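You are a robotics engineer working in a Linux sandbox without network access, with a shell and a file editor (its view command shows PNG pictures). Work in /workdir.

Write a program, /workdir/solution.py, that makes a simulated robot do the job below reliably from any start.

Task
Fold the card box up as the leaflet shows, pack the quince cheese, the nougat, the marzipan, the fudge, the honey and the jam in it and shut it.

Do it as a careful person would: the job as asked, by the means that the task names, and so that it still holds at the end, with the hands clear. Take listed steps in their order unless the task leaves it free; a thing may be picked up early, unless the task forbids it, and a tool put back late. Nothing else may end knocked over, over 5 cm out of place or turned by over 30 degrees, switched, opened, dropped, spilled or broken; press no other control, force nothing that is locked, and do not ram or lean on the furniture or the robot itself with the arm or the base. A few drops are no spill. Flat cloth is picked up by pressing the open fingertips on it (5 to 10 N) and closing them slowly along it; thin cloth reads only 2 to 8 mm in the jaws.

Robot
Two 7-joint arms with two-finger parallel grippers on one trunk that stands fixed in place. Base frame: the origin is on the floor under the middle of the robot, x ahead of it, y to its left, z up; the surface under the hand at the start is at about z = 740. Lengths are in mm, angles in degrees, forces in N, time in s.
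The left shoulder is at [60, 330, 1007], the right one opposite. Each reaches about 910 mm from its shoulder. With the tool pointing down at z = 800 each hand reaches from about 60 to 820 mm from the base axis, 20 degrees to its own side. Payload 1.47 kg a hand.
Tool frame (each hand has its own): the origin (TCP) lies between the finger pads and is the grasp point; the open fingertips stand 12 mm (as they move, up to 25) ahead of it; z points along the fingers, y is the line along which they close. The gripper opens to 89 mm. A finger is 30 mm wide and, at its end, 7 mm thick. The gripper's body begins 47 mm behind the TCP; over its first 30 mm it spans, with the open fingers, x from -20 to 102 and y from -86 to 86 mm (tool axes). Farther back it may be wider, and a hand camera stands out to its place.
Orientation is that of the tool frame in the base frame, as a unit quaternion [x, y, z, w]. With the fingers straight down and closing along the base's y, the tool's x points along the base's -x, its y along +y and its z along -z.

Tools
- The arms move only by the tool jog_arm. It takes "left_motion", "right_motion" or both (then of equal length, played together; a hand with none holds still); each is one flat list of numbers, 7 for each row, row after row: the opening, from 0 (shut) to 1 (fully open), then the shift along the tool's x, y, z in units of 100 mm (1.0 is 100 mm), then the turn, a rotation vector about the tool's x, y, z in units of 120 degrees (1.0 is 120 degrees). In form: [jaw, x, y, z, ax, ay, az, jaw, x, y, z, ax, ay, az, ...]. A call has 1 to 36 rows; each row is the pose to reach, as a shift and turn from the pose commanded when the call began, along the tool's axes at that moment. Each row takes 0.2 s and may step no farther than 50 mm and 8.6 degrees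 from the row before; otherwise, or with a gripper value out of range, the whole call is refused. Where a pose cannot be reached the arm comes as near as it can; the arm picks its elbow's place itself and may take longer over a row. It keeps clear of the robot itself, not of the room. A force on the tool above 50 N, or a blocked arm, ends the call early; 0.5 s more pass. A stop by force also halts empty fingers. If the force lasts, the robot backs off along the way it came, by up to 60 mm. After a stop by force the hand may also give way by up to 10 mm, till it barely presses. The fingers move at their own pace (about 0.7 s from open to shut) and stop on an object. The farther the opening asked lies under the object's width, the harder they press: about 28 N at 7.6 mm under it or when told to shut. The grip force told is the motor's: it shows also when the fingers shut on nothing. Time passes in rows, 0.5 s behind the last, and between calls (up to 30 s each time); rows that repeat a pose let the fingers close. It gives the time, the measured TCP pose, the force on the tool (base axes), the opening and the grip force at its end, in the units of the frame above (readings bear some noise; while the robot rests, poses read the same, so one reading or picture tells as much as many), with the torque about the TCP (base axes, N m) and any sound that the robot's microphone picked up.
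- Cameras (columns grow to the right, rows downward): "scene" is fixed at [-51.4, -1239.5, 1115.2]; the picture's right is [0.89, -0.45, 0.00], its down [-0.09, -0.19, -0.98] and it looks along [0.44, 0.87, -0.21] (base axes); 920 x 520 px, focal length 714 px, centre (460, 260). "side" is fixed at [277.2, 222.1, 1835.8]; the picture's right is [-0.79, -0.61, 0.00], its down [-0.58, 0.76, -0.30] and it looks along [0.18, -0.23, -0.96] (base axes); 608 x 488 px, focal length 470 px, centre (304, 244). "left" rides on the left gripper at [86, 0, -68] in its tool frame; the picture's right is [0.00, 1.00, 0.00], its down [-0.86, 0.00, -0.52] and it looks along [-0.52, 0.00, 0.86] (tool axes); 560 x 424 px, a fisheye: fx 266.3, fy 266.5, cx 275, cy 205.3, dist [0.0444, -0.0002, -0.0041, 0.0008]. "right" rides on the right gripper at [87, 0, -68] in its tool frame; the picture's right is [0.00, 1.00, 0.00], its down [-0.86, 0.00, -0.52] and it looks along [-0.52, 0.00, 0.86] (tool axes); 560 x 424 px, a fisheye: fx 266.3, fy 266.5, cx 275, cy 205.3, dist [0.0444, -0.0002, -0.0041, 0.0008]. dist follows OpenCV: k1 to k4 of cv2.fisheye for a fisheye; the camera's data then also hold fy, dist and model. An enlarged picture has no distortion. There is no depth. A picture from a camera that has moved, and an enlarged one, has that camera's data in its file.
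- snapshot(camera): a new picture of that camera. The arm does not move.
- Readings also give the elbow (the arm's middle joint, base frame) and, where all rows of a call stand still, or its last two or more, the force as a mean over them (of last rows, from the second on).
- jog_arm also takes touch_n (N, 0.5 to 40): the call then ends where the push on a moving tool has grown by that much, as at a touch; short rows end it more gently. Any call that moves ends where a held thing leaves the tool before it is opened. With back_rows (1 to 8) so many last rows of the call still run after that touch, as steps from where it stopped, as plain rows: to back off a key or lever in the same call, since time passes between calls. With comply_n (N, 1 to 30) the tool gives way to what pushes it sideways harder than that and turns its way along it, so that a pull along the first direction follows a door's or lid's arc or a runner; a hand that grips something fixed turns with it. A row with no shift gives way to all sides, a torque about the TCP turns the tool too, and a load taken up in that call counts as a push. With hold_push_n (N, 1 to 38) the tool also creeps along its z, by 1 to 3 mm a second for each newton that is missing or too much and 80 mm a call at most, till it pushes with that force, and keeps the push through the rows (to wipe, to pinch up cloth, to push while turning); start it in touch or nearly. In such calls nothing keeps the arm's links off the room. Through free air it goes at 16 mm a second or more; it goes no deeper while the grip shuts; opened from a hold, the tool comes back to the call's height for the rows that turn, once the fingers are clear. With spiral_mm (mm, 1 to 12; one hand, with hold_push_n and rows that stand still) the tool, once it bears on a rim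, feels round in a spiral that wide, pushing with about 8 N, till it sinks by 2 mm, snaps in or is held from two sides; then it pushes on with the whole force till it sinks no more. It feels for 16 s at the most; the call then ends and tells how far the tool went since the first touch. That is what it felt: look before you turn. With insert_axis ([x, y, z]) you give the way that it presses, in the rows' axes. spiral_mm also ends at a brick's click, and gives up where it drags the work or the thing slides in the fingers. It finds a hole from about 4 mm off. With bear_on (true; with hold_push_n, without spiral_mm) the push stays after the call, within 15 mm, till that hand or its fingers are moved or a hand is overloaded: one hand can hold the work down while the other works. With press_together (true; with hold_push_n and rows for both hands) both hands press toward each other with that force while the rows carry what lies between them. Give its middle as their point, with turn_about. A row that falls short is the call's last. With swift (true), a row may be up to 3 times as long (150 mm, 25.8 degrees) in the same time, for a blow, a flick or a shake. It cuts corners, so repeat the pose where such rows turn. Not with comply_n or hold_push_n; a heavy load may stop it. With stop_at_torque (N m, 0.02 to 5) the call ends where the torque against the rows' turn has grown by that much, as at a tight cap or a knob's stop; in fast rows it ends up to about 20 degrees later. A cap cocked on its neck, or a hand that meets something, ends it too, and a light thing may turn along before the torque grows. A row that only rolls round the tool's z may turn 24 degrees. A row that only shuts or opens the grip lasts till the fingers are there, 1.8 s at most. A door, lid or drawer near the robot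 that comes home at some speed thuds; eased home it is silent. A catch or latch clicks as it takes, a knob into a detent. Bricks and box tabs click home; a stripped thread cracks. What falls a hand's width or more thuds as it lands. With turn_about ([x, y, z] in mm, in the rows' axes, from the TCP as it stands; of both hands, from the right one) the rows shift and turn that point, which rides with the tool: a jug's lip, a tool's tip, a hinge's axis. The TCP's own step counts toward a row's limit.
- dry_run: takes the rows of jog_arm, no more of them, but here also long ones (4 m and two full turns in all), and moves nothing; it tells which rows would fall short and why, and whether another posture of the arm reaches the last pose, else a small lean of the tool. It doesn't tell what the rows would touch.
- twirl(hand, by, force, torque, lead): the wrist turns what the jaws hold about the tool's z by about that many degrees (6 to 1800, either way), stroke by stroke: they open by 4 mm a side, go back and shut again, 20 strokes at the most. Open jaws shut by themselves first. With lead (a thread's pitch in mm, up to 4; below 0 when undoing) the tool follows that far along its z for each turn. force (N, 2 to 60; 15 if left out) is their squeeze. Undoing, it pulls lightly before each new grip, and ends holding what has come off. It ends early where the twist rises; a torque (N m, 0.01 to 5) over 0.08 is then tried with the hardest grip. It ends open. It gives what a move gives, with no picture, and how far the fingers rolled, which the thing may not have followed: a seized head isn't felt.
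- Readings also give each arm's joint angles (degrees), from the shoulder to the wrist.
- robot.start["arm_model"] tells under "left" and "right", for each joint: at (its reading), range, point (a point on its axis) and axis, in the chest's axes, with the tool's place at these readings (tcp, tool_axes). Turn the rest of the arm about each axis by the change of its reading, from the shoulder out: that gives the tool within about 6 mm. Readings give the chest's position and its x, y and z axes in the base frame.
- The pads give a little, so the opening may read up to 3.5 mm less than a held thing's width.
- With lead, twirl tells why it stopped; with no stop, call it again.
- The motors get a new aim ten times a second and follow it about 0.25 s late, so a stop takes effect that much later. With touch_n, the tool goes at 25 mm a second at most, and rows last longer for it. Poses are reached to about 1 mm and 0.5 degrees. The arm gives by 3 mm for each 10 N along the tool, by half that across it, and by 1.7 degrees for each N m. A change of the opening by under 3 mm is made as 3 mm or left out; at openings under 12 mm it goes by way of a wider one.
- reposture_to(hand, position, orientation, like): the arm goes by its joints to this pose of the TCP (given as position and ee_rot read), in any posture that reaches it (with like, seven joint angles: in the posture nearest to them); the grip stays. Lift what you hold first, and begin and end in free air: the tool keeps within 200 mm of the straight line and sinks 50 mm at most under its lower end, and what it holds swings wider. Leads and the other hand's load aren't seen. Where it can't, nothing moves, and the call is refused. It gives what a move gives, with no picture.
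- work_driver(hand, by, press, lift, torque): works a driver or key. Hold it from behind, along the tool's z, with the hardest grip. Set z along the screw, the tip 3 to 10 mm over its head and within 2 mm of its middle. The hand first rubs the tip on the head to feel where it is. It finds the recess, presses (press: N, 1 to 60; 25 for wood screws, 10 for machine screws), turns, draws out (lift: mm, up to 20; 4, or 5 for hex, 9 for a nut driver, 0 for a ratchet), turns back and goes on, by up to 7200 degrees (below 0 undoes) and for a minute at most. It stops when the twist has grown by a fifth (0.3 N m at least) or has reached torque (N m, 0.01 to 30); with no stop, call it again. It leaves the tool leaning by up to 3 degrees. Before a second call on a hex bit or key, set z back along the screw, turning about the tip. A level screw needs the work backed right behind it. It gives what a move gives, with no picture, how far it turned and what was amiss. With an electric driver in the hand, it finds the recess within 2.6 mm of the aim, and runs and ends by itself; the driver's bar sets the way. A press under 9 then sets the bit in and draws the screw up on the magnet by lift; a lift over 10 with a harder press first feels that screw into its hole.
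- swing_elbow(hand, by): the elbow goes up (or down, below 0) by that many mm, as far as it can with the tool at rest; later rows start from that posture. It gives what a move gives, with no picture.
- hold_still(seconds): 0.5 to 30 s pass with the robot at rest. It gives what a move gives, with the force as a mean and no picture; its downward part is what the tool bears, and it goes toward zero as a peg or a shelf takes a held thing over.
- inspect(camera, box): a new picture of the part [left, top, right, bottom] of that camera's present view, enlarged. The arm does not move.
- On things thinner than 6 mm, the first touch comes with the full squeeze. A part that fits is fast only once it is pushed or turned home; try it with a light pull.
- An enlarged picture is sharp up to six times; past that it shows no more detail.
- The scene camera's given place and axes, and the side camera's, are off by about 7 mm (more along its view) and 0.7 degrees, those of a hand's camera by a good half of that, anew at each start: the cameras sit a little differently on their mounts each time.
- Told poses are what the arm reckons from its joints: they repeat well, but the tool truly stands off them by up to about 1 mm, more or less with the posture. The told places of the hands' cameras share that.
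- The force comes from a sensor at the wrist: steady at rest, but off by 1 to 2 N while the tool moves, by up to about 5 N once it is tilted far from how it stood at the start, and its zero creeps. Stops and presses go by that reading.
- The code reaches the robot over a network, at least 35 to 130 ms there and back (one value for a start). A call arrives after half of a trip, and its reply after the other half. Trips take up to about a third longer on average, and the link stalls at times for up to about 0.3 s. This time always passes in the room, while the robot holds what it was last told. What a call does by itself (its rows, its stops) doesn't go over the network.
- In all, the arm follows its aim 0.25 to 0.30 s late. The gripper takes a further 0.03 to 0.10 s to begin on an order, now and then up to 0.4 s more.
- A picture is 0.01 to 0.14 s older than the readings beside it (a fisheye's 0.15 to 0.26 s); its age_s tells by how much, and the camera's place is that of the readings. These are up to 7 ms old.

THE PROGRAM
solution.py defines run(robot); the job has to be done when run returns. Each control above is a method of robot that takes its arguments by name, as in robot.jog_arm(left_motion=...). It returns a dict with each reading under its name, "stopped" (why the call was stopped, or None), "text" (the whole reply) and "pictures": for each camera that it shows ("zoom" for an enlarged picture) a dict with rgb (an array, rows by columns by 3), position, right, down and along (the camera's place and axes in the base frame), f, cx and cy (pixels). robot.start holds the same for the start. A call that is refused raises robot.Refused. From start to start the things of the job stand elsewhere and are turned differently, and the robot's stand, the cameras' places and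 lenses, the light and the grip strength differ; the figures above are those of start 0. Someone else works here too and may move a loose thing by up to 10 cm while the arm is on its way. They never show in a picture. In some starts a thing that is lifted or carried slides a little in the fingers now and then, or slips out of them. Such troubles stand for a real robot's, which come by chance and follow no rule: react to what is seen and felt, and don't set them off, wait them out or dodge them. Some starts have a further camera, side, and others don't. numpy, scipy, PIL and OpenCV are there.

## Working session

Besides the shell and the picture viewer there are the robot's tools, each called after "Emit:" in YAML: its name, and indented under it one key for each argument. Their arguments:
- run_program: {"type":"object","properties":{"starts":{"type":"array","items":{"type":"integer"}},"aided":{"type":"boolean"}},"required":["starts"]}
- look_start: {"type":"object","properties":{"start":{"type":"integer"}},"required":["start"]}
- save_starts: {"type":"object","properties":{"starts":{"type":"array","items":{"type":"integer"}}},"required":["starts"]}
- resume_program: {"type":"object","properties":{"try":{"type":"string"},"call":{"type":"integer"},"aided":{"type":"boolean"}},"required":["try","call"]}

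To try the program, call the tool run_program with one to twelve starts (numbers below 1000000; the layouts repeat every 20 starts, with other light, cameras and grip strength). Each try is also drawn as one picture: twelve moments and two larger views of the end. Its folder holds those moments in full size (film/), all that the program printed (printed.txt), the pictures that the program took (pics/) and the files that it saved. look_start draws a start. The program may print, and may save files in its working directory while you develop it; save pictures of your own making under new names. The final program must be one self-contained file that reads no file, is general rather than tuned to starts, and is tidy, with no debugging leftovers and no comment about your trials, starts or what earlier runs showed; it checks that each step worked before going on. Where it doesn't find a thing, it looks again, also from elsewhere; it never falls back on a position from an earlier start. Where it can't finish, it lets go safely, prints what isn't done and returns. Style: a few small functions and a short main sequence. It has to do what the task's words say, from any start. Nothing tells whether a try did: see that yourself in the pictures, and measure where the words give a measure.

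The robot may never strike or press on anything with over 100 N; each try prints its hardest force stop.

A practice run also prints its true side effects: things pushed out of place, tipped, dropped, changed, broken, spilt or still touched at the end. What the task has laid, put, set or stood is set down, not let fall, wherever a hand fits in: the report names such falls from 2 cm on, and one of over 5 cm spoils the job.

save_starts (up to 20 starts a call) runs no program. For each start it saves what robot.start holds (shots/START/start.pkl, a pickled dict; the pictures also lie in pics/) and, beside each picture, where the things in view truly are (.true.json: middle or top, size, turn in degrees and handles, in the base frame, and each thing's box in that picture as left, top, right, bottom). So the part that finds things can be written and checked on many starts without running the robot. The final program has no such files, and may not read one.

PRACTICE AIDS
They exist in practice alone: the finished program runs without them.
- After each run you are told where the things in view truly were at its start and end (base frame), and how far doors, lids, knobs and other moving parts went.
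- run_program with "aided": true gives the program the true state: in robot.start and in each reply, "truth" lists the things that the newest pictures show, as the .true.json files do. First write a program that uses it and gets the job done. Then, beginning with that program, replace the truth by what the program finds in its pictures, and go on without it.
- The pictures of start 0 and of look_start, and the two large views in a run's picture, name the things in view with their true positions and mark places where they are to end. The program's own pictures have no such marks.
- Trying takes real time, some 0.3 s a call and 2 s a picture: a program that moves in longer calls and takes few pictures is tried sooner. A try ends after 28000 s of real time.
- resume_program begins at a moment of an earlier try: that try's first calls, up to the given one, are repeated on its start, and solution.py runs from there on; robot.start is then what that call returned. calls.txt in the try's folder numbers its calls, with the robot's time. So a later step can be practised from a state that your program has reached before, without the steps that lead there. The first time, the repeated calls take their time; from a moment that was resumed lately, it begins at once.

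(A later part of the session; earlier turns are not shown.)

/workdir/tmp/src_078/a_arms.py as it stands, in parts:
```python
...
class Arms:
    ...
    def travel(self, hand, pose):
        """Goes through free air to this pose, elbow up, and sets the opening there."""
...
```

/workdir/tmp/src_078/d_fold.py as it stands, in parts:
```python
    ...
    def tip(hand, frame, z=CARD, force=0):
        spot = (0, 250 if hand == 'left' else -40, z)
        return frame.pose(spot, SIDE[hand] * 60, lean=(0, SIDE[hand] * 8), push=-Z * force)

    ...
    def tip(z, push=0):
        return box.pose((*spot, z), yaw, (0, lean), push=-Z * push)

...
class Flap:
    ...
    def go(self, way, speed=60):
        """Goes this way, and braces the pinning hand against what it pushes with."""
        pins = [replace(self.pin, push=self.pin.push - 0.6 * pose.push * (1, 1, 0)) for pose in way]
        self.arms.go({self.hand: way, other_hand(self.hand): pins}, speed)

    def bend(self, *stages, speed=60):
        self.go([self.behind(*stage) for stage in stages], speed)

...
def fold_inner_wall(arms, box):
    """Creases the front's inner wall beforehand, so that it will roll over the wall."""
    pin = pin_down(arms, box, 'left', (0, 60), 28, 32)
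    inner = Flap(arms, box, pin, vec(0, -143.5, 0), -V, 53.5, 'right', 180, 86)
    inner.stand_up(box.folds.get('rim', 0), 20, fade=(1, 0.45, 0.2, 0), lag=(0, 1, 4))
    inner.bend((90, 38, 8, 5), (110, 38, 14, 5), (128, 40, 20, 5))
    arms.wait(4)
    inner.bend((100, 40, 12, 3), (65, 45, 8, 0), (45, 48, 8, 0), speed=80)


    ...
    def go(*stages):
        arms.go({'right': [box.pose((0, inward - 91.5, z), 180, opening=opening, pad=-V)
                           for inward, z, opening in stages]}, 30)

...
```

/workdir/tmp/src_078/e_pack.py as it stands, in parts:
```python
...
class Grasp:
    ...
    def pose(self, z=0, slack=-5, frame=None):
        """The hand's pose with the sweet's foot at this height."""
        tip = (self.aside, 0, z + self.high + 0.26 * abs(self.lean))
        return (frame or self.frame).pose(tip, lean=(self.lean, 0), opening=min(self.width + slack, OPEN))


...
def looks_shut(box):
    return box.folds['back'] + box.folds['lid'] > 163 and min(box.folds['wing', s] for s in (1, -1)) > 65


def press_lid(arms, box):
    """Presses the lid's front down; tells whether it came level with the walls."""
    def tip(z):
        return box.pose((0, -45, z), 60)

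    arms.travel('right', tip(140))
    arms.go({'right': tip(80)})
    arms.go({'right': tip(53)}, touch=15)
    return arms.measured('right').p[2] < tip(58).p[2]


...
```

```bash
cd /workdir; for r in runs/078_*; do echo "$(basename $r) "; grep -E "lift:823" $r/log.txt | sed -E 's/^#[0-9]+ t[0-9]+ [a-z_]+:[0-9]+ ?W? \| \([^)]*\)y-?[0-9]+//' | cut -c1-90; done | head -32; grep -rn "passed its" runs/06[0-9]*/log.txt runs/07*/log.txt | cut -c1-110 | grep -v PRINT
```

```text
078_start22 
 Rs=73 | L:F(-5,-1,32)w0 R:e(3,-1,4)F(7,-1,10)w62 
 Ls=73 | L:F(4,0,29)w0 R:e(-1,-1,4)F(-9,-7,16)w63 
 iw=15 wt=61 | L:F(-0,3,32)w0 R:e(-0,-0,3)F(-3,-6,8)w88 
 fw=66 Lfe=86 Rfe=86 wt=71 | L:F(1,4,32)w0 R:e(0,2,0)F(0,-6,4)w87 
 Rw=71 | L:e(3,1,4)F(8,2,10)w62 R:F(-5,-1,30)w0 
 Lw=78 | L:F(-4,0,2)w61 R:F(2,-1,30)w0 D26 
 flap=74 | L:e(-0,1,5)F(-5,9,18)w63 R:F(-1,-3,33)w0 
078_start28 
 Rs=73 | L:F(-5,0,31)w0 R:e(2,-0,4)F(8,-2,8)w62 
 Ls=73 | L:F(3,-0,28)w0 R:e(-1,-2,4)F(-9,-7,15)w63 
 iw=15 wt=62 | L:F(0,1,30)w0 R:e(0,0,3)F(-3,-5,8)w88 
 fw=65 iw=3 Lfe=85 Rfe=85 wt=70 | L:F(1,3,31)w0 R:e(-0,2,-0)F(0,-5,4)w88 
 Rw=70 | L:e(3,1,4)F(10,2,10)w62 R:F(-5,-1,31)w0 
 Lw=72 | L:e(-0,1,4)F(-12,6,22)w64 R:F(2,1,27)w0 
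 flap=74 | L:e(0,1,5)F(-3,9,18)w63 R:F(0,-2,32)w0 
078_start32 
 Rs=72 | L:F(-5,-1,31)w0 R:e(3,-1,4)F(7,-2,8)w62 
 Ls=72 | L:F(4,-2,30)w0 R:e(-1,-1,4)F(-10,-7,17)w63 
 iw=16 wt=60 | L:F(-0,1,31)w0 R:e(0,-0,5)F(-3,-6,8)w88 
 fw=64 iw=3 Lfe=85 Rfe=86 wt=72 | L:F(-0,1,34)w0 R:e(1,1,1)F(1,-6,4)w88 
 Rw=70 | L:e(4,0,4)F(8,1,9)w62 R:F(-5,-2,31)w0 
 Lw=70 | L:e(-1,1,4)F(-13,6,21)w64 R:F(3,-1,28)w0 D24 
 flap=74 | L:e(0,1,5)F(-4,9,17)w63 R:F(0,-5,33)w0 
078_start43 
 Rs=73 | L:F(-6,-1,32)w0 R:e(2,0,5)F(8,-1,9)w62 
 Ls=72 | L:F(3,-1,31)w0 R:e(-0,-2,4)F(-9,-8,15)w63 
 iw=15 wt=58 | L:F(-1,1,32)w0 R:e(1,0,5)F(-3,-7,10)w88 
 fw=65 Lfe=85 Rfe=86 wt=71 | L:F(-1,2,33)w0 R:e(-0,1,-0)F(0,-6,3)w87 
 Rw=70 | L:e(4,1,4)F(9,2,10)w62 R:F(-4,0,28)w0 
 Lw=73 | L:e(0,1,4)F(-11,7,21)w64 R:F(4,0,28)w0 
 flap=74 | L:e(-1,-0,5)F(-3,9,17)w63 R:F(-0,-4,33)w0 
runs/060_start0/log.txt:183:#232 t446 approach:758 | (492,2)y3 iw=0 wt=54 | L:F(-1,1,3)w0 R:w12 stopped in row
runs/060_start11/log.txt:151:#193 t360 press_tabs:861 | (420,20)y-1 iw=95 wt=76 | L:F(-2,1,4)w0 R:w30 stopped 
runs/064_start0/log.txt:154:#197 t382 fold_ear:824 | (493,9)y-1 Lfe=89 Ls=90 | L:e(1,2,1)F(-1,3,3)w0 R:w22 sto
runs/065_start39/log.txt:172:#218 t418 fold_inner_wall:848 | (499,-1)y3 fw=8 iw=8 wt=64 | L:e(1,1,1)F(-0,2,2)w
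runs/073_start44/log.txt:184:#225 t1257 shut_lid:1308 | (396,20)y-91 Lbe=99 Lw=89 lid=50 Rbe=97 Rw=95 | L:F(-1
runs/073_start44/log.txt:202:#252 t1297 shut_lid:1308 | (380,30)y-95 Lbe=100 Lw=85 lid=48 Rbe=98 Rw=88 | L:F(-
runs/078_start32/log.txt:178:#218 t420 fold_inner_wall:884 | (439,1)y1 fw=2 iw=10 wt=65 | L:F(-1,1,4)w0 R:F(0,
```

```bash
cd /workdir; python3 - <<'E'
def edit(p,*pairs):
    s=open(p).read()
    for a,b in pairs:
        assert s.count(a)==1,a
        s=s.replace(a,b)
    open(p,'w').write(s)
edit('src/d_fold.py',("inner.bend((90, 38, 8, 5), (110, 38, 14, 5), (128, 40, 20, 5))","inner.bend((90, 42, 10, 5), (110, 40, 16, 5), (128, 40, 20, 5))"))
edit('src/e_pack.py',("box.folds['lid'] > 163","box.folds['lid'] > 140"),
("box.pose((0, -45, z), 60)","box.pose((0, -38, z), 60)"),
("""    arms.travel('right', tip(140))
    arms.go({'right': tip(80)})
""","""    arms.travel('right', tip(170))
"""))
E
dev/mk dev; cp -r src tmp/src_079
```

```text
(no output)
```

Emit:
run_program:
  starts: [73,54,55,36,77,45,60,61,66,78]
  aided: true

```text
start 73: the program ran to its end; ended at 1107 s after 562 calls; force stops 0; side effects: none; picture: runs/079_start73/film.png
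truly, at the start (base frame, mm): card box middle [417.0, -41.0, 741.0], turned 8.0 degrees; quince cheese middle [563.0, 275.0, 750.0], turned 8.0 degrees; card box inside top [417.0, -39.0, 743.0], turned 8.0 degrees; nougat middle [300.0, 452.0, 749.0], turned -23.0 degrees; marzipan middle [524.0, 400.0, 749.0], turned -74.0 degrees; fudge middle [677.0, -348.0, 750.0], turned -68.0 degrees; honey middle [372.0, -359.0, 751.0], turned -144.0 degrees; jam middle [594.0, -268.0, 751.0], turned 70.0 degrees; card box lid middle [386.0, 186.0, 741.0], turned to 0.0 degrees (shut 90.0, open 0.0); card box back wall middle [401.0, 75.0, 741.0], turned to -0.0 degrees (shut 90.0, open 0.0); card box right lid wing middle [506.0, 206.0, 741.0], turned to 0.0 degrees (shut 90.0, open 0.0); card box right back ear middle [532.0, 93.0, 741.0], turned to 0.0 degrees (shut 90.0, open 0.0); card box front wall middle [433.0, -157.0, 741.0], turned to -0.0 degrees (shut 90.0, open 0.0); card box wall top middle [437.0, -186.0, 741.0], turned to -0.0 degrees (shut 90.0, open 0.0); card box inner wall middle [441.0, -214.0, 741.0], turned to -0.0 degrees (shut 90.0, open 0.0); card box lid flap middle [372.0, 293.0, 741.0], turned to 0.0 degrees (shut 90.0, open 0.0)
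truly, at the end (base frame, mm): card box middle [317.0, 22.0, 741.0], turned -91.0 degrees; quince cheese middle [362.0, -29.0, 753.0], turned 179.0 degrees; card box inside top [318.0, 22.0, 743.0], turned -91.0 degrees; nougat middle [358.0, 29.0, 752.0], turned -91.0 degrees; marzipan middle [358.0, 78.0, 752.0], turned 90.0 degrees; fudge middle [281.0, 85.0, 753.0], turned -1.0 degrees; honey middle [280.0, 20.0, 754.0], turned -70.0 degrees; jam middle [278.0, -38.0, 754.0], turned 9.0 degrees; card box left lid wing middle [319.0, 125.0, 772.0], turned to 87.8 degrees (shut 90.0, open 0.0); card box left side middle [318.0, 129.0, 767.0], turned to 89.2 degrees (shut 90.0, open 0.0); card box right lid wing middle [316.0, -81.0, 772.0], turned to 87.9 degrees (shut 90.0, open 0.0); card box right side middle [315.0, -85.0, 767.0], turned to 89.5 degrees (shut 90.0, open 0.0); card box left front ear middle [229.0, 101.0, 767.0], turned to 89.6 degrees (shut 90.0, open 0.0); card box left back ear middle [403.0, 99.0, 767.0], turned to 96.4 degrees (shut 90.0, open 0.0); card box lid middle [321.0, 22.0, 792.0], turned to 89.5 degrees (shut 90.0, open 0.0); card box right back ear middle [401.0, -58.0, 767.0], turned to 96.1 degrees (shut 90.0, open 0.0)
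truly, parts that move: card box lid turns from 90 (shut) to 0 (open) degrees: 0 at the start, -1 to 89.5 on the way, 89.5 at the end; card box back wall turns from 90 (shut) to 0 (open) degrees: -0 at the start, -0.2 to 37.5 on the way, 37.5 at the end; card box right lid wing turns from 90 (shut) to 0 (open) degrees: 0 at the start, 0 to 110.1 on the way, 87.9 at the end; card box right back ear turns from 90 (shut) to 0 (open) degrees: 0 at the start, -25.8 to 163.4 on the way, 96.1 at the end; card box front wall turns from 90 (shut) to 0 (open) degrees: -0 at the start, -0 to 90.4 on the way, 89.4 at the end; card box wall top turns from 90 (shut) to 0 (open) degrees: -0 at the start, -0 to 115.8 on the way, 88.2 at the end; card box inner wall turns from 90 (shut) to 0 (open) degrees: -0 at the start, -0 to 107.9 on the way, 91 at the end; card box lid flap turns from 90 (shut) to 0 (open) degrees: 0 at the start, 0 to 162.8 on the way, 96.4 at the end
Interrupted: the quince cheese was not gripped squarely
The box is folded, packed and shut.

start 54: the program ran to its end; ended at 1119 s after 565 calls; force stops 0; side effects: none; picture: runs/079_start54/film.png
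truly, at the start (base frame, mm): card box middle [432.0, -94.0, 741.0], turned 13.0 degrees; quince cheese middle [470.0, 324.0, 750.0], turned -19.0 degrees; card box inside top [432.0, -92.0, 743.0], turned 13.0 degrees; nougat middle [338.0, 384.0, 749.0], turned -29.0 degrees; marzipan middle [631.0, 206.0, 749.0], turned 59.0 degrees; fudge middle [317.0, -425.0, 750.0], turned 26.0 degrees; honey middle [446.0, -573.0, 751.0], turned -129.0 degrees; jam middle [541.0, -505.0, 751.0], turned 76.0 degrees; card box back wall middle [406.0, 20.0, 741.0], turned to -0.0 degrees (shut 90.0, open 0.0); card box right back ear middle [534.0, 49.0, 741.0], turned to 0.0 degrees (shut 90.0, open 0.0); card box lid middle [381.0, 129.0, 741.0], turned to 0.0 degrees (shut 90.0, open 0.0); card box right lid wing middle [499.0, 160.0, 741.0], turned to 0.0 degrees (shut 90.0, open 0.0); card box right side middle [561.0, -64.0, 741.0], turned to 0.0 degrees (shut 90.0, open 0.0); card box left back ear middle [277.0, -10.0, 741.0], turned to 0.0 degrees (shut 90.0, open 0.0); card box lid flap middle [357.0, 234.0, 741.0], turned to 0.0 degrees (shut 90.0, open 0.0); card box left front ear middle [330.0, -238.0, 741.0], turned to -0.0 degrees (shut 90.0, open 0.0)
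truly, at the end (base frame, mm): card box middle [337.0, 19.0, 741.0], turned -91.0 degrees; quince cheese middle [382.0, -32.0, 753.0], turned 179.0 degrees; card box inside top [338.0, 19.0, 743.0], turned -91.0 degrees; nougat middle [378.0, 25.0, 752.0], turned -91.0 degrees; marzipan middle [377.0, 75.0, 752.0], turned -91.0 degrees; fudge middle [297.0, 81.0, 753.0], turned 178.0 degrees; honey middle [297.0, 17.0, 754.0], turned -1.0 degrees; card box left lid wing middle [339.0, 121.0, 772.0], turned to 87.9 degrees (shut 90.0, open 0.0); card box left side middle [338.0, 125.0, 767.0], turned to 89.7 degrees (shut 90.0, open 0.0); card box right lid wing middle [336.0, -84.0, 772.0], turned to 88.0 degrees (shut 90.0, open 0.0); card box right side middle [335.0, -88.0, 767.0], turned to 89.9 degrees (shut 90.0, open 0.0); card box left back ear middle [422.0, 96.0, 767.0], turned to 97.4 degrees (shut 90.0, open 0.0); card box left front ear middle [249.0, 97.0, 767.0], turned to 89.6 degrees (shut 90.0, open 0.0); card box lid middle [341.0, 19.0, 792.0], turned to 89.3 degrees (shut 90.0, open 0.0); card box right back ear middle [420.0, -61.0, 767.0], turned to 97.2 degrees (shut 90.0, open 0.0); card box right front ear middle [247.0, -57.0, 767.0], turned to 89.6 degrees (shut 90.0, open 0.0)
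truly, parts that move: card box back wall turns from 90 (shut) to 0 (open) degrees: -0 at the start, -0.1 to 38.5 on the way, 38.5 at the end; card box right back ear turns from 90 (shut) to 0 (open) degrees: 0 at the start, -27.9 to 164.8 on the way, 97.2 at the end; card box lid turns from 90 (shut) to 0 (open) degrees: 0 at the start, -1.1 to 89.3 on the way, 89.3 at the end; card box right lid wing turns from 90 (shut) to 0 (open) degrees: 0 at the start, 0 to 113.4 on the way, 88 at the end; card box right side turns from 90 (shut) to 0 (open) degrees: 0 at the start, 0 to 146.8 on the way, 89.9 at the end; card box left back ear turns from 90 (shut) to 0 (open) degrees: 0 at the start, -23.4 to 164.7 on the way, 97.4 at the end; card box lid flap turns from 90 (shut) to 0 (open) degrees: 0 at the start, 0 to 165.4 on the way, 97 at the end; card box left front ear turns from 90 (shut) to 0 (open) degrees: -0 at the start, -23.4 to 148.3 on the way, 89.6 at the end
Interrupted: stopped in row 13 (right hand): the held thing left the tool; the commanded pose is now the measured one
The box is folded, packed and shut.

start 55: the program ran to its end; ended at 1165 s after 584 calls; force stops 0; side effects: none; picture: runs/079_start55/film.png
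truly, at the start (base frame, mm): card box middle [449.0, -31.0, 741.0], turned 27.0 degrees; quince cheese middle [394.0, 385.0, 750.0], turned -39.0 degrees; card box inside top [449.0, -29.0, 743.0], turned 27.0 degrees; nougat middle [633.0, 298.0, 749.0], turned -1.0 degrees; marzipan middle [645.0, 45.0, 749.0], turned 27.0 degrees; fudge middle [544.0, -414.0, 750.0], turned 51.0 degrees; honey middle [373.0, -487.0, 751.0], turned -94.0 degrees; jam middle [686.0, -271.0, 751.0], turned -165.0 degrees; card box left front ear middle [385.0, -195.0, 741.0], turned to -0.0 degrees (shut 90.0, open 0.0); card box inner wall middle [529.0, -186.0, 741.0], turned to -0.0 degrees (shut 90.0, open 0.0); card box wall top middle [516.0, -161.0, 741.0], turned to -0.0 degrees (shut 90.0, open 0.0); card box front wall middle [503.0, -135.0, 741.0], turned to -0.0 degrees (shut 90.0, open 0.0); card box right back ear middle [514.0, 133.0, 741.0], turned to 0.0 degrees (shut 90.0, open 0.0); card box right lid wing middle [452.0, 232.0, 741.0], turned to 0.0 degrees (shut 90.0, open 0.0); card box back wall middle [396.0, 74.0, 741.0], turned to -0.0 degrees (shut 90.0, open 0.0); card box lid middle [345.0, 174.0, 741.0], turned to -0.0 degrees (shut 90.0, open 0.0)
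truly, at the end (base frame, mm): card box middle [397.0, 19.0, 741.0], turned -91.0 degrees; quince cheese middle [443.0, -33.0, 753.0], turned 178.0 degrees; card box inside top [399.0, 19.0, 743.0], turned -91.0 degrees; nougat middle [437.0, 24.0, 752.0], turned -92.0 degrees; marzipan middle [439.0, 74.0, 752.0], turned -92.0 degrees; honey middle [358.0, 18.0, 754.0], turned -6.0 degrees; jam middle [359.0, -42.0, 754.0], turned 134.0 degrees; card box left lid wing middle [400.0, 121.0, 773.0], turned to 87.8 degrees (shut 90.0, open 0.0); card box left side middle [399.0, 125.0, 767.0], turned to 89.1 degrees (shut 90.0, open 0.0); card box right lid wing middle [396.0, -84.0, 773.0], turned to 87.9 degrees (shut 90.0, open 0.0); card box right side middle [395.0, -88.0, 767.0], turned to 89.7 degrees (shut 90.0, open 0.0); card box left front ear middle [310.0, 98.0, 767.0], turned to 89.6 degrees (shut 90.0, open 0.0); card box left back ear middle [483.0, 95.0, 767.0], turned to 97.1 degrees (shut 90.0, open 0.0); card box lid middle [401.0, 18.0, 793.0], turned to 89.1 degrees (shut 90.0, open 0.0); card box right back ear middle [481.0, -61.0, 767.0], turned to 94.8 degrees (shut 90.0, open 0.0); card box right front ear middle [307.0, -57.0, 767.0], turned to 89.6 degrees (shut 90.0, open 0.0)
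truly, parts that move: card box left front ear turns from 90 (shut) to 0 (open) degrees: -0 at the start, -22.8 to 146.8 on the way, 89.6 at the end; card box inner wall turns from 90 (shut) to 0 (open) degrees: -0 at the start, -0 to 108.3 on the way, 91.1 at the end; card box wall top turns from 90 (shut) to 0 (open) degrees: -0 at the start, -0 to 115.1 on the way, 88.1 at the end; card box front wall turns from 90 (shut) to 0 (open) degrees: -0 at the start, -0 to 90.2 on the way, 89.4 at the end; card box right back ear turns from 90 (shut) to 0 (open) degrees: 0 at the start, -26.2 to 159.6 on the way, 94.8 at the end; card box right lid wing turns from 90 (shut) to 0 (open) degrees: 0 at the start, 0 to 112.9 on the way, 87.9 at the end; card box back wall turns from 90 (shut) to 0 (open) degrees: -0 at the start, -0.1 to 37.6 on the way, 37.6 at the end; card box lid turns from 90 (shut) to 0 (open) degrees: -0 at the start, -1 to 89.1 on the way, 89.1 at the end
The box is folded, packed and shut.

start 36: the program ran to its end; ended at 1161 s after 602 calls; force stops 1, the hardest at 50 N; side effects: none; picture: runs/079_start36/film.png
truly, at the start (base frame, mm): card box middle [523.0, -107.0, 741.0], turned 6.0 degrees; quince cheese middle [755.0, 218.0, 750.0], turned -86.0 degrees; card box inside top [523.0, -105.0, 743.0], turned 6.0 degrees; nougat middle [393.0, 361.0, 749.0], turned 132.0 degrees; marzipan middle [504.0, 400.0, 749.0], turned 144.0 degrees; fudge middle [411.0, -488.0, 750.0], turned 74.0 degrees; honey middle [470.0, -367.0, 751.0], turned -79.0 degrees; jam middle [570.0, -417.0, 751.0], turned 9.0 degrees; card box lid middle [497.0, 121.0, 741.0], turned to 0.0 degrees (shut 90.0, open 0.0); card box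 left lid wing middle [376.0, 111.0, 741.0], turned to 0.0 degrees (shut 90.0, open 0.0); card box back wall middle [510.0, 10.0, 741.0], turned to -0.0 degrees (shut 90.0, open 0.0); card box left back ear middle [379.0, -6.0, 741.0], turned to 0.0 degrees (shut 90.0, open 0.0); card box lid flap middle [485.0, 228.0, 741.0], turned to 0.0 degrees (shut 90.0, open 0.0); card box left front ear middle [405.0, -238.0, 741.0], turned to -0.0 degrees (shut 90.0, open 0.0); card box right lid wing middle [618.0, 138.0, 741.0], turned to 0.0 degrees (shut 90.0, open 0.0); card box left side middle [391.0, -122.0, 741.0], turned to 0.0 degrees (shut 90.0, open 0.0)
truly, at the end (base frame, mm): card box middle [394.0, 23.0, 741.0], turned -91.0 degrees; quince cheese middle [438.0, -28.0, 753.0], turned -1.0 degrees; card box inside top [395.0, 23.0, 743.0], turned -91.0 degrees; nougat middle [434.0, 29.0, 752.0], turned 89.0 degrees; marzipan middle [434.0, 78.0, 752.0], turned 89.0 degrees; fudge middle [357.0, 85.0, 753.0], turned 179.0 degrees; honey middle [354.0, 21.0, 754.0], turned -5.0 degrees; jam middle [355.0, -36.0, 754.0], turned -8.0 degrees; card box left lid wing middle [396.0, 126.0, 772.0], turned to 87.8 degrees (shut 90.0, open 0.0); card box left side middle [395.0, 130.0, 767.0], turned to 89.2 degrees (shut 90.0, open 0.0); card box right lid wing middle [394.0, -80.0, 772.0], turned to 87.9 degrees (shut 90.0, open 0.0); card box right side middle [392.0, -84.0, 767.0], turned to 89.8 degrees (shut 90.0, open 0.0); card box left front ear middle [306.0, 101.0, 767.0], turned to 89.6 degrees (shut 90.0, open 0.0); card box left back ear middle [479.0, 101.0, 767.0], turned to 97.9 degrees (shut 90.0, open 0.0); card box lid middle [398.0, 23.0, 792.0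], turned to 89.4 degrees (shut 90.0, open 0.0); card box wall top middle [305.0, 24.0, 793.0], turned to 89.2 degrees (shut 90.0, open 0.0)
truly, parts that move: card box lid turns from 90 (shut) to 0 (open) degrees: 0 at the start, -0.9 to 89.4 on the way, 89.4 at the end; card box left lid wing turns from 90 (shut) to 0 (open) degrees: 0 at the start, 0 to 113.6 on the way, 87.8 at the end; card box back wall turns from 90 (shut) to 0 (open) degrees: -0 at the start, -0.5 to 79.9 on the way, 79.9 at the end; card box left back ear turns from 90 (shut) to 0 (open) degrees: 0 at the start, -22.9 to 165.6 on the way, 97.9 at the end; card box lid flap turns from 90 (shut) to 0 (open) degrees: 0 at the start, 0 to 167.8 on the way, 97.5 at the end; card box left front ear turns from 90 (shut) to 0 (open) degrees: -0 at the start, -23 to 147.7 on the way, 89.6 at the end; card box right lid wing turns from 90 (shut) to 0 (open) degrees: 0 at the start, 0 to 114.9 on the way, 87.9 at the end; card box left side turns from 90 (shut) to 0 (open) degrees: 0 at the start, 0 to 144.6 on the way, 89.2 at the end
Interrupted: stopped in row 3 (right hand): the force on the tool passed its limit at 50 N (the readings are from after the stop); the commanded pose is now the measured one
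The box is folded, packed and shut.

start 77: the program ran to its end; ended at 1114 s after 545 calls; force stops 0; side effects: none; picture: runs/079_start77/film.png
truly, at the start (base frame, mm): card box middle [497.0, 35.0, 741.0], turned -14.0 degrees; quince cheese middle [337.0, 368.0, 750.0], turned -48.0 degrees; card box inside top [497.0, 37.0, 743.0], turned -14.0 degrees; nougat middle [651.0, 445.0, 749.0], turned 43.0 degrees; marzipan middle [486.0, 482.0, 749.0], turned -48.0 degrees; fudge middle [359.0, -212.0, 750.0], turned -156.0 degrees; honey middle [520.0, -393.0, 751.0], turned 90.0 degrees; jam middle [608.0, -340.0, 751.0], turned -62.0 degrees; card box wall top middle [461.0, -106.0, 741.0], turned to -0.0 degrees (shut 90.0, open 0.0); card box front wall middle [468.0, -78.0, 741.0], turned to -0.0 degrees (shut 90.0, open 0.0); card box inner wall middle [454.0, -134.0, 741.0], turned to -0.0 degrees (shut 90.0, open 0.0); card box left front ear middle [340.0, -47.0, 741.0], turned to -0.0 degrees (shut 90.0, open 0.0); card box right front ear middle [596.0, -111.0, 741.0], turned to -0.0 degrees (shut 90.0, open 0.0); card box left side middle [369.0, 67.0, 741.0], turned to 0.0 degrees (shut 90.0, open 0.0); card box right side middle [625.0, 3.0, 741.0], turned to 0.0 degrees (shut 90.0, open 0.0); card box back wall middle [525.0, 149.0, 741.0], turned to -0.0 degrees (shut 90.0, open 0.0)
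truly, at the end (base frame, mm): card box middle [395.0, 15.0, 741.0], turned -91.0 degrees; quince cheese middle [439.0, -37.0, 753.0], turned 178.0 degrees; card box inside top [396.0, 15.0, 743.0], turned -91.0 degrees; nougat middle [434.0, 20.0, 752.0], turned -91.0 degrees; marzipan middle [435.0, 70.0, 752.0], turned -91.0 degrees; fudge middle [357.0, 75.0, 753.0], turned -1.0 degrees; honey middle [356.0, 11.0, 754.0], turned 164.0 degrees; jam middle [355.0, -46.0, 754.0], turned -78.0 degrees; card box left lid wing middle [398.0, 117.0, 773.0], turned to 87.8 degrees (shut 90.0, open 0.0); card box left side middle [397.0, 121.0, 767.0], turned to 89.3 degrees (shut 90.0, open 0.0); card box right lid wing middle [393.0, -88.0, 773.0], turned to 88.0 degrees (shut 90.0, open 0.0); card box right side middle [392.0, -92.0, 767.0], turned to 90.0 degrees (shut 90.0, open 0.0); card box left back ear middle [480.0, 91.0, 767.0], turned to 99.3 degrees (shut 90.0, open 0.0); card box left front ear middle [308.0, 94.0, 767.0], turned to 89.6 degrees (shut 90.0, open 0.0); card box right back ear middle [478.0, -66.0, 767.0], turned to 95.0 degrees (shut 90.0, open 0.0); card box lid middle [399.0, 15.0, 793.0], turned to 89.3 degrees (shut 90.0, open 0.0)
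truly, parts that move: card box wall top turns from 90 (shut) to 0 (open) degrees: -0 at the start, -0 to 114 on the way, 89.3 at the end; card box front wall turns from 90 (shut) to 0 (open) degrees: -0 at the start, -0 to 90.3 on the way, 89.4 at the end; card box inner wall turns from 90 (shut) to 0 (open) degrees: -0 at the start, -0 to 108.7 on the way, 89.9 at the end; card box left front ear turns from 90 (shut) to 0 (open) degrees: -0 at the start, -20.2 to 145 on the way, 89.6 at the end; card box right front ear turns from 90 (shut) to 0 (open) degrees: -0 at the start, -27.9 to 144.2 on the way, 89.6 at the end; card box left side turns from 90 (shut) to 0 (open) degrees: 0 at the start, 0 to 143.5 on the way, 89.3 at the end; card box right side turns from 90 (shut) to 0 (open) degrees: 0 at the start, 0 to 146.9 on the way, 90 at the end; card box back wall turns from 90 (shut) to 0 (open) degrees: -0 at the start, -0.3 to 80.4 on the way, 80.4 at the end
The box is folded, packed and shut.

start 45: the program ran to its end; ended at 1140 s after 586 calls; force stops 0; side effects: none; picture: runs/079_start45/film.png
truly, at the start (base frame, mm): card box middle [450.0, 12.0, 741.0], turned 14.0 degrees; quince cheese middle [478.0, 502.0, 750.0], turned -139.0 degrees; card box inside top [450.0, 14.0, 743.0], turned 14.0 degrees; nougat middle [647.0, 376.0, 749.0], turned -75.0 degrees; marzipan middle [287.0, 434.0, 749.0], turned 157.0 degrees; fudge middle [286.0, -250.0, 750.0], turned 86.0 degrees; honey middle [523.0, -245.0, 751.0], turned 121.0 degrees; jam middle [352.0, -273.0, 751.0], turned -8.0 degrees; card box front wall middle [478.0, -102.0, 741.0], turned to -0.0 degrees (shut 90.0, open 0.0); card box wall top middle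 [485.0, -130.0, 741.0], turned to -0.0 degrees (shut 90.0, open 0.0); card box inner wall middle [492.0, -158.0, 741.0], turned to -0.0 degrees (shut 90.0, open 0.0); card box right lid wing middle [513.0, 267.0, 741.0], turned to 0.0 degrees (shut 90.0, open 0.0); card box lid middle [396.0, 235.0, 741.0], turned to 0.0 degrees (shut 90.0, open 0.0); card box left front ear middle [350.0, -134.0, 741.0], turned to -0.0 degrees (shut 90.0, open 0.0); card box lid flap middle [370.0, 339.0, 741.0], turned to 0.0 degrees (shut 90.0, open 0.0); card box right back ear middle [551.0, 157.0, 741.0], turned to 0.0 degrees (shut 90.0, open 0.0)
truly, at the end (base frame, mm): card box middle [396.0, 20.0, 741.0], turned -91.0 degrees; quince cheese middle [442.0, -30.0, 753.0], turned -1.0 degrees; card box inside top [398.0, 20.0, 743.0], turned -91.0 degrees; nougat middle [438.0, 26.0, 752.0], turned 89.0 degrees; marzipan middle [438.0, 76.0, 752.0], turned 89.0 degrees; fudge middle [361.0, 82.0, 753.0], turned 179.0 degrees; jam middle [357.0, -41.0, 754.0], turned -84.0 degrees; card box left lid wing middle [399.0, 123.0, 773.0], turned to 87.9 degrees (shut 90.0, open 0.0); card box left side middle [398.0, 127.0, 767.0], turned to 89.6 degrees (shut 90.0, open 0.0); card box right lid wing middle [395.0, -83.0, 773.0], turned to 88.0 degrees (shut 90.0, open 0.0); card box right side middle [394.0, -86.0, 767.0], turned to 90.0 degrees (shut 90.0, open 0.0); card box left back ear middle [482.0, 97.0, 767.0], turned to 97.0 degrees (shut 90.0, open 0.0); card box left front ear middle [309.0, 99.0, 767.0], turned to 89.6 degrees (shut 90.0, open 0.0); card box lid middle [401.0, 20.0, 793.0], turned to 89.2 degrees (shut 90.0, open 0.0); card box right back ear middle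 [480.0, -60.0, 767.0], turned to 97.1 degrees (shut 90.0, open 0.0); card box right front ear middle [307.0, -56.0, 767.0], turned to 89.6 degrees (shut 90.0, open 0.0)
truly, parts that move: card box front wall turns from 90 (shut) to 0 (open) degrees: -0 at the start, -0 to 90.4 on the way, 89.4 at the end; card box wall top turns from 90 (shut) to 0 (open) degrees: -0 at the start, -0 to 116.4 on the way, 88.9 at the end; card box inner wall turns from 90 (shut) to 0 (open) degrees: -0 at the start, -0 to 108.3 on the way, 90.3 at the end; card box right lid wing turns from 90 (shut) to 0 (open) degrees: 0 at the start, 0 to 113.3 on the way, 88 at the end; card box lid turns from 90 (shut) to 0 (open) degrees: 0 at the start, -1 to 89.2 on the way, 89.2 at the end; card box left front ear turns from 90 (shut) to 0 (open) degrees: -0 at the start, -24.8 to 148.5 on the way, 89.6 at the end; card box lid flap turns from 90 (shut) to 0 (open) degrees: 0 at the start, 0 to 162.3 on the way, 96 at the end; card box right back ear turns from 90 (shut) to 0 (open) degrees: 0 at the start, -27.2 to 163.6 on the way, 97.1 at the end
Interrupted: stopped in row 2 (right hand): the held thing left the tool; the commanded pose is now the measured one
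The box is folded, packed and shut.

start 60: the program ran to its end; ended at 1154 s after 603 calls; force stops 1, the hardest at 50 N; side effects: none; picture: runs/079_start60/film.png
truly, at the start (base frame, mm): card box middle [566.0, -108.0, 741.0], turned 28.0 degrees; quince cheese middle [508.0, 303.0, 750.0], turned 110.0 degrees; card box inside top [565.0, -107.0, 743.0], turned 28.0 degrees; nougat middle [649.0, 401.0, 749.0], turned -86.0 degrees; marzipan middle [670.0, 274.0, 749.0], turned -132.0 degrees; fudge middle [447.0, -475.0, 750.0], turned 77.0 degrees; honey middle [633.0, -383.0, 751.0], turned 114.0 degrees; jam middle [489.0, -375.0, 751.0], turned 64.0 degrees; card box lid middle [458.0, 94.0, 741.0], turned to -0.0 degrees (shut 90.0, open 0.0); card box lid flap middle [407.0, 189.0, 741.0], turned to 0.0 degrees (shut 90.0, open 0.0); card box left lid wing middle [349.0, 40.0, 741.0], turned to 0.0 degrees (shut 90.0, open 0.0); card box back wall middle [511.0, -5.0, 741.0], turned to -0.0 degrees (shut 90.0, open 0.0); card box right lid wing middle [564.0, 155.0, 741.0], turned to 0.0 degrees (shut 90.0, open 0.0); card box left side middle [449.0, -170.0, 741.0], turned to 0.0 degrees (shut 90.0, open 0.0); card box left back ear middle [394.0, -67.0, 741.0], turned to 0.0 degrees (shut 90.0, open 0.0); card box right back ear middle [627.0, 57.0, 741.0], turned to 0.0 degrees (shut 90.0, open 0.0)
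truly, at the end (base frame, mm): card box middle [478.0, 20.0, 741.0], turned -91.0 degrees; quince cheese middle [523.0, -29.0, 753.0], turned -1.0 degrees; card box inside top [480.0, 20.0, 743.0], turned -91.0 degrees; nougat middle [519.0, 28.0, 752.0], turned 89.0 degrees; marzipan middle [519.0, 78.0, 752.0], turned 89.0 degrees; fudge middle [443.0, 83.0, 753.0], turned 179.0 degrees; honey middle [442.0, 18.0, 754.0], turned -170.0 degrees; jam middle [440.0, -40.0, 754.0], turned 48.0 degrees; card box left side middle [480.0, 127.0, 767.0], turned to 89.6 degrees (shut 90.0, open 0.0); card box left lid wing middle [668.0, 130.0, 845.0], turned to 59.3 degrees (shut 90.0, open 0.0); card box right lid wing middle [665.0, -93.0, 845.0], turned to 62.3 degrees (shut 90.0, open 0.0); card box right side middle [477.0, -86.0, 767.0], turned to 89.9 degrees (shut 90.0, open 0.0); card box left front ear middle [391.0, 99.0, 767.0], turned to 89.6 degrees (shut 90.0, open 0.0); card box left back ear middle [564.0, 98.0, 767.0], turned to 97.3 degrees (shut 90.0, open 0.0); card box right back ear middle [563.0, -59.0, 767.0], turned to 94.2 degrees (shut 90.0, open 0.0); card box right front ear middle [389.0, -56.0, 767.0], turned to 89.6 degrees (shut 90.0, open 0.0)
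truly, parts that move: card box lid turns from 90 (shut) to 0 (open) degrees: -0 at the start, -1.2 to 18.6 on the way, 4.9 at the end; card box lid flap turns from 90 (shut) to 0 (open) degrees: 0 at the start, 0 to 163 on the way, 96.4 at the end; card box left lid wing turns from 90 (shut) to 0 (open) degrees: 0 at the start, 0 to 109.4 on the way, 59.3 at the end; card box back wall turns from 90 (shut) to 0 (open) degrees: -0 at the start, -0.1 to 37 on the way, 36.9 at the end; card box right lid wing turns from 90 (shut) to 0 (open) degrees: 0 at the start, 0 to 114.9 on the way, 62.3 at the end; card box left side turns from 90 (shut) to 0 (open) degrees: 0 at the start, 0 to 144.3 on the way, 89.6 at the end; card box left back ear turns from 90 (shut) to 0 (open) degrees: 0 at the start, -22 to 164.9 on the way, 97.3 at the end; card box right back ear turns from 90 (shut) to 0 (open) degrees: 0 at the start, -24.5 to 159.2 on the way, 94.2 at the end
Interrupted: stopped in row 3 (right hand): the force on the tool passed its limit at 50 N (the readings are from after the stop); the commanded pose is now the measured one
Interrupted: stopped in row 2 (left hand): the held thing left the tool; the commanded pose is now the measured one
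Interrupted: stopped in row 20 (left hand): the held thing left the tool; the commanded pose is now the measured one
Interrupted: a pose is out of reach
Stopped, because a pose is out of reach. Not done: shutting the box

start 61: the program ran to its end; ended at 1092 s after 547 calls; force stops 0; side effects: none; picture: runs/079_start61/film.png
truly, at the start (base frame, mm): card box middle [432.0, -59.0, 741.0], turned -3.0 degrees; quince cheese middle [472.0, 401.0, 750.0], turned 131.0 degrees; card box inside top [432.0, -58.0, 743.0], turned -3.0 degrees; nougat middle [265.0, 110.0, 749.0], turned -8.0 degrees; marzipan middle [678.0, 191.0, 749.0], turned -89.0 degrees; fudge middle [345.0, -472.0, 750.0], turned 120.0 degrees; honey middle [339.0, -341.0, 751.0], turned -175.0 degrees; jam middle [498.0, -430.0, 751.0], turned -40.0 degrees; card box inner wall middle [421.0, -234.0, 741.0], turned to -0.0 degrees (shut 90.0, open 0.0); card box wall top middle [423.0, -205.0, 741.0], turned to -0.0 degrees (shut 90.0, open 0.0); card box back wall middle [439.0, 58.0, 741.0], turned to -0.0 degrees (shut 90.0, open 0.0); card box left back ear middle [307.0, 65.0, 741.0], turned to 0.0 degrees (shut 90.0, open 0.0); card box front wall middle [425.0, -177.0, 741.0], turned to -0.0 degrees (shut 90.0, open 0.0); card box lid middle [446.0, 169.0, 741.0], turned to 0.0 degrees (shut 90.0, open 0.0); card box left side middle [300.0, -51.0, 741.0], turned to 0.0 degrees (shut 90.0, open 0.0); card box left lid wing middle [324.0, 180.0, 741.0], turned to 0.0 degrees (shut 90.0, open 0.0)
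truly, at the end (base frame, mm): card box middle [389.0, 22.0, 741.0], turned -90.0 degrees; quince cheese middle [434.0, -27.0, 753.0], turned 0.0 degrees; card box inside top [390.0, 22.0, 743.0], turned -90.0 degrees; nougat middle [428.0, 30.0, 752.0], turned -90.0 degrees; marzipan middle [426.0, 79.0, 752.0], turned 89.0 degrees; fudge middle [350.0, 84.0, 753.0], turned -180.0 degrees; honey middle [351.0, 20.0, 754.0], turned -101.0 degrees; jam middle [351.0, -40.0, 754.0], turned -40.0 degrees; card box left lid wing middle [390.0, 125.0, 772.0], turned to 87.8 degrees (shut 90.0, open 0.0); card box left side middle [389.0, 129.0, 767.0], turned to 89.2 degrees (shut 90.0, open 0.0); card box right lid wing middle [390.0, -80.0, 772.0], turned to 87.9 degrees (shut 90.0, open 0.0); card box right side middle [389.0, -84.0, 767.0], turned to 89.7 degrees (shut 90.0, open 0.0); card box left back ear middle [473.0, 101.0, 767.0], turned to 96.7 degrees (shut 90.0, open 0.0); card box left front ear middle [300.0, 100.0, 767.0], turned to 89.6 degrees (shut 90.0, open 0.0); card box lid middle [393.0, 22.0, 792.0], turned to 89.5 degrees (shut 90.0, open 0.0); card box right back ear middle [474.0, -56.0, 767.0], turned to 95.3 degrees (shut 90.0, open 0.0)
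truly, parts that move: card box inner wall turns from 90 (shut) to 0 (open) degrees: -0 at the start, -0 to 108.3 on the way, 90.9 at the end; card box wall top turns from 90 (shut) to 0 (open) degrees: -0 at the start, -0 to 116.8 on the way, 88.3 at the end; card box back wall turns from 90 (shut) to 0 (open) degrees: -0 at the start, -0.1 to 78.1 on the way, 78.1 at the end; card box left back ear turns from 90 (shut) to 0 (open) degrees: 0 at the start, -24.6 to 163.8 on the way, 96.7 at the end; card box front wall turns from 90 (shut) to 0 (open) degrees: -0 at the start, -0 to 90.5 on the way, 89.4 at the end; card box lid turns from 90 (shut) to 0 (open) degrees: 0 at the start, -0.9 to 89.5 on the way, 89.5 at the end; card box left side turns from 90 (shut) to 0 (open) degrees: 0 at the start, 0 to 145.2 on the way, 89.2 at the end; card box left lid wing turns from 90 (shut) to 0 (open) degrees: 0 at the start, 0 to 117.6 on the way, 87.8 at the end
The box is folded, packed and shut.

start 66: the program ran to its end; ended at 1162 s after 583 calls; force stops 0; side effects: none; picture: runs/079_start66/film.png
truly, at the start (base frame, mm): card box middle [516.0, -27.0, 741.0], turned -3.0 degrees; quince cheese middle [394.0, 348.0, 750.0], turned 93.0 degrees; card box inside top [517.0, -25.0, 743.0], turned -3.0 degrees; nougat middle [577.0, 388.0, 749.0], turned 53.0 degrees; marzipan middle [466.0, 450.0, 749.0], turned 59.0 degrees; fudge middle [608.0, -274.0, 750.0], turned 93.0 degrees; honey middle [642.0, -428.0, 751.0], turned 145.0 degrees; jam middle [441.0, -488.0, 751.0], turned 16.0 degrees; card box inner wall middle [507.0, -201.0, 741.0], turned to -0.0 degrees (shut 90.0, open 0.0); card box wall top middle [509.0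, -173.0, 741.0], turned to -0.0 degrees (shut 90.0, open 0.0); card box front wall middle [510.0, -144.0, 741.0], turned to -0.0 degrees (shut 90.0, open 0.0); card box left front ear middle [378.0, -137.0, 741.0], turned to -0.0 degrees (shut 90.0, open 0.0); card box right front ear middle [642.0, -151.0, 741.0], turned to -0.0 degrees (shut 90.0, open 0.0); card box left lid wing middle [407.0, 212.0, 741.0], turned to 0.0 degrees (shut 90.0, open 0.0); card box left side middle [384.0, -20.0, 741.0], turned to 0.0 degrees (shut 90.0, open 0.0); card box right side middle [648.0, -33.0, 741.0], turned to 0.0 degrees (shut 90.0, open 0.0)
truly, at the end (base frame, mm): card box middle [417.0, 21.0, 741.0], turned -91.0 degrees; quince cheese middle [461.0, -31.0, 753.0], turned -1.0 degrees; card box inside top [418.0, 21.0, 743.0], turned -91.0 degrees; nougat middle [456.0, 26.0, 752.0], turned -91.0 degrees; marzipan middle [455.0, 77.0, 752.0], turned -91.0 degrees; fudge middle [376.0, 83.0, 753.0], turned 179.0 degrees; honey middle [376.0, 19.0, 754.0], turned -141.0 degrees; jam middle [377.0, -36.0, 754.0], turned 13.0 degrees; card box left lid wing middle [419.0, 123.0, 772.0], turned to 87.8 degrees (shut 90.0, open 0.0); card box left side middle [418.0, 127.0, 767.0], turned to 89.2 degrees (shut 90.0, open 0.0); card box right lid wing middle [416.0, -82.0, 772.0], turned to 88.0 degrees (shut 90.0, open 0.0); card box right side middle [415.0, -86.0, 767.0], turned to 90.0 degrees (shut 90.0, open 0.0); card box left front ear middle [329.0, 100.0, 767.0], turned to 89.6 degrees (shut 90.0, open 0.0); card box left back ear middle [503.0, 98.0, 767.0], turned to 96.8 degrees (shut 90.0, open 0.0); card box lid middle [421.0, 21.0, 792.0], turned to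 89.6 degrees (shut 90.0, open 0.0); card box right back ear middle [501.0, -59.0, 767.0], turned to 95.3 degrees (shut 90.0, open 0.0)
truly, parts that move: card box inner wall turns from 90 (shut) to 0 (open) degrees: -0 at the start, -0 to 108.7 on the way, 88.8 at the end; card box wall top turns from 90 (shut) to 0 (open) degrees: -0 at the start, -0 to 118 on the way, 90.4 at the end; card box front wall turns from 90 (shut) to 0 (open) degrees: -0 at the start, -0 to 90.2 on the way, 89.4 at the end; card box left front ear turns from 90 (shut) to 0 (open) degrees: -0 at the start, -23.3 to 144.5 on the way, 89.6 at the end; card box right front ear turns from 90 (shut) to 0 (open) degrees: -0 at the start, -27.9 to 147.8 on the way, 89.6 at the end; card box left lid wing turns from 90 (shut) to 0 (open) degrees: 0 at the start, 0 to 112.2 on the way, 87.8 at the end; card box left side turns from 90 (shut) to 0 (open) degrees: 0 at the start, 0 to 144.8 on the way, 89.2 at the end; card box right side turns from 90 (shut) to 0 (open) degrees: 0 at the start, 0 to 146.9 on the way, 90 at the end
Interrupted: the fudge was not gripped squarely
Interrupted: stopped in row 5 (left hand): the held thing left the tool; the commanded pose is now the measured one
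The box is folded, packed and shut.

start 78: the program ran to its end; ended at 1162 s after 593 calls; force stops 0; side effects: none; picture: runs/079_start78/film.png
truly, at the start (base frame, mm): card box middle [370.0, -184.0, 741.0], turned 6.0 degrees; quince cheese middle [352.0, 354.0, 750.0], turned -180.0 degrees; card box inside top [370.0, -183.0, 743.0], turned 6.0 degrees; nougat middle [293.0, 295.0, 749.0], turned -99.0 degrees; marzipan middle [463.0, 258.0, 749.0], turned 67.0 degrees; fudge middle [259.0, -434.0, 750.0], turned 31.0 degrees; honey middle [555.0, -362.0, 751.0], turned 21.0 degrees; jam middle [414.0, -471.0, 751.0], turned -158.0 degrees; card box right lid wing middle [466.0, 60.0, 741.0], turned to 0.0 degrees (shut 90.0, open 0.0); card box lid middle [345.0, 44.0, 741.0], turned to 0.0 degrees (shut 90.0, open 0.0); card box lid flap middle [334.0, 151.0, 741.0], turned to 0.0 degrees (shut 90.0, open 0.0); card box right back ear middle [489.0, -54.0, 741.0], turned to 0.0 degrees (shut 90.0, open 0.0); leaflet middle [680.0, -34.0, 873.0], turned -82.0 degrees; card box back wall middle [357.0, -68.0, 741.0], turned to -0.0 degrees (shut 90.0, open 0.0); card box left lid wing middle [224.0, 34.0, 741.0], turned to 0.0 degrees (shut 90.0, open 0.0); card box front wall middle [383.0, -301.0, 741.0], turned to -0.0 degrees (shut 90.0, open 0.0)
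truly, at the end (base frame, mm): card box middle [273.0, 20.0, 741.0], turned -91.0 degrees; quince cheese middle [316.0, -31.0, 753.0], turned -1.0 degrees; card box inside top [275.0, 20.0, 743.0], turned -91.0 degrees; nougat middle [315.0, 26.0, 752.0], turned 89.0 degrees; marzipan middle [313.0, 76.0, 752.0], turned -91.0 degrees; fudge middle [233.0, 82.0, 753.0], turned 179.0 degrees; jam middle [233.0, -39.0, 754.0], turned -159.0 degrees; card box left lid wing middle [276.0, 123.0, 772.0], turned to 87.8 degrees (shut 90.0, open 0.0); card box left side middle [275.0, 127.0, 767.0], turned to 89.2 degrees (shut 90.0, open 0.0); card box right lid wing middle [272.0, -83.0, 772.0], turned to 87.9 degrees (shut 90.0, open 0.0); card box right side middle [271.0, -86.0, 767.0], turned to 89.7 degrees (shut 90.0, open 0.0); card box left front ear middle [186.0, 99.0, 767.0], turned to 89.6 degrees (shut 90.0, open 0.0); card box left back ear middle [360.0, 97.0, 767.0], turned to 96.1 degrees (shut 90.0, open 0.0); card box lid middle [277.0, 20.0, 792.0], turned to 89.5 degrees (shut 90.0, open 0.0); card box right back ear middle [356.0, -60.0, 767.0], turned to 96.9 degrees (shut 90.0, open 0.0); card box right front ear middle [183.0, -55.0, 767.0], turned to 89.6 degrees (shut 90.0, open 0.0)
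truly, parts that move: card box right lid wing turns from 90 (shut) to 0 (open) degrees: 0 at the start, 0 to 112 on the way, 87.9 at the end; card box lid turns from 90 (shut) to 0 (open) degrees: 0 at the start, -1.1 to 89.5 on the way, 89.5 at the end; card box lid flap turns from 90 (shut) to 0 (open) degrees: 0 at the start, 0 to 162.9 on the way, 96.5 at the end; card box right back ear turns from 90 (shut) to 0 (open) degrees: 0 at the start, -27.3 to 163.5 on the way, 96.9 at the end; card box back wall turns from 90 (shut) to 0 (open) degrees: -0 at the start, -0.1 to 38 on the way, 38 at the end; card box left lid wing turns from 90 (shut) to 0 (open) degrees: 0 at the start, 0 to 110.1 on the way, 87.8 at the end; card box front wall turns from 90 (shut) to 0 (open) degrees: -0 at the start, -0 to 90.3 on the way, 89.4 at the end; card box wall top turns from 90 (shut) to 0 (open) degrees: -0 at the start, -0 to 117.5 on the way, 90.3 at the end
Interrupted: stopped in row 2 (left hand): the held thing left the tool; the commanded pose is now the measured one
The box is folded, packed and shut.
```

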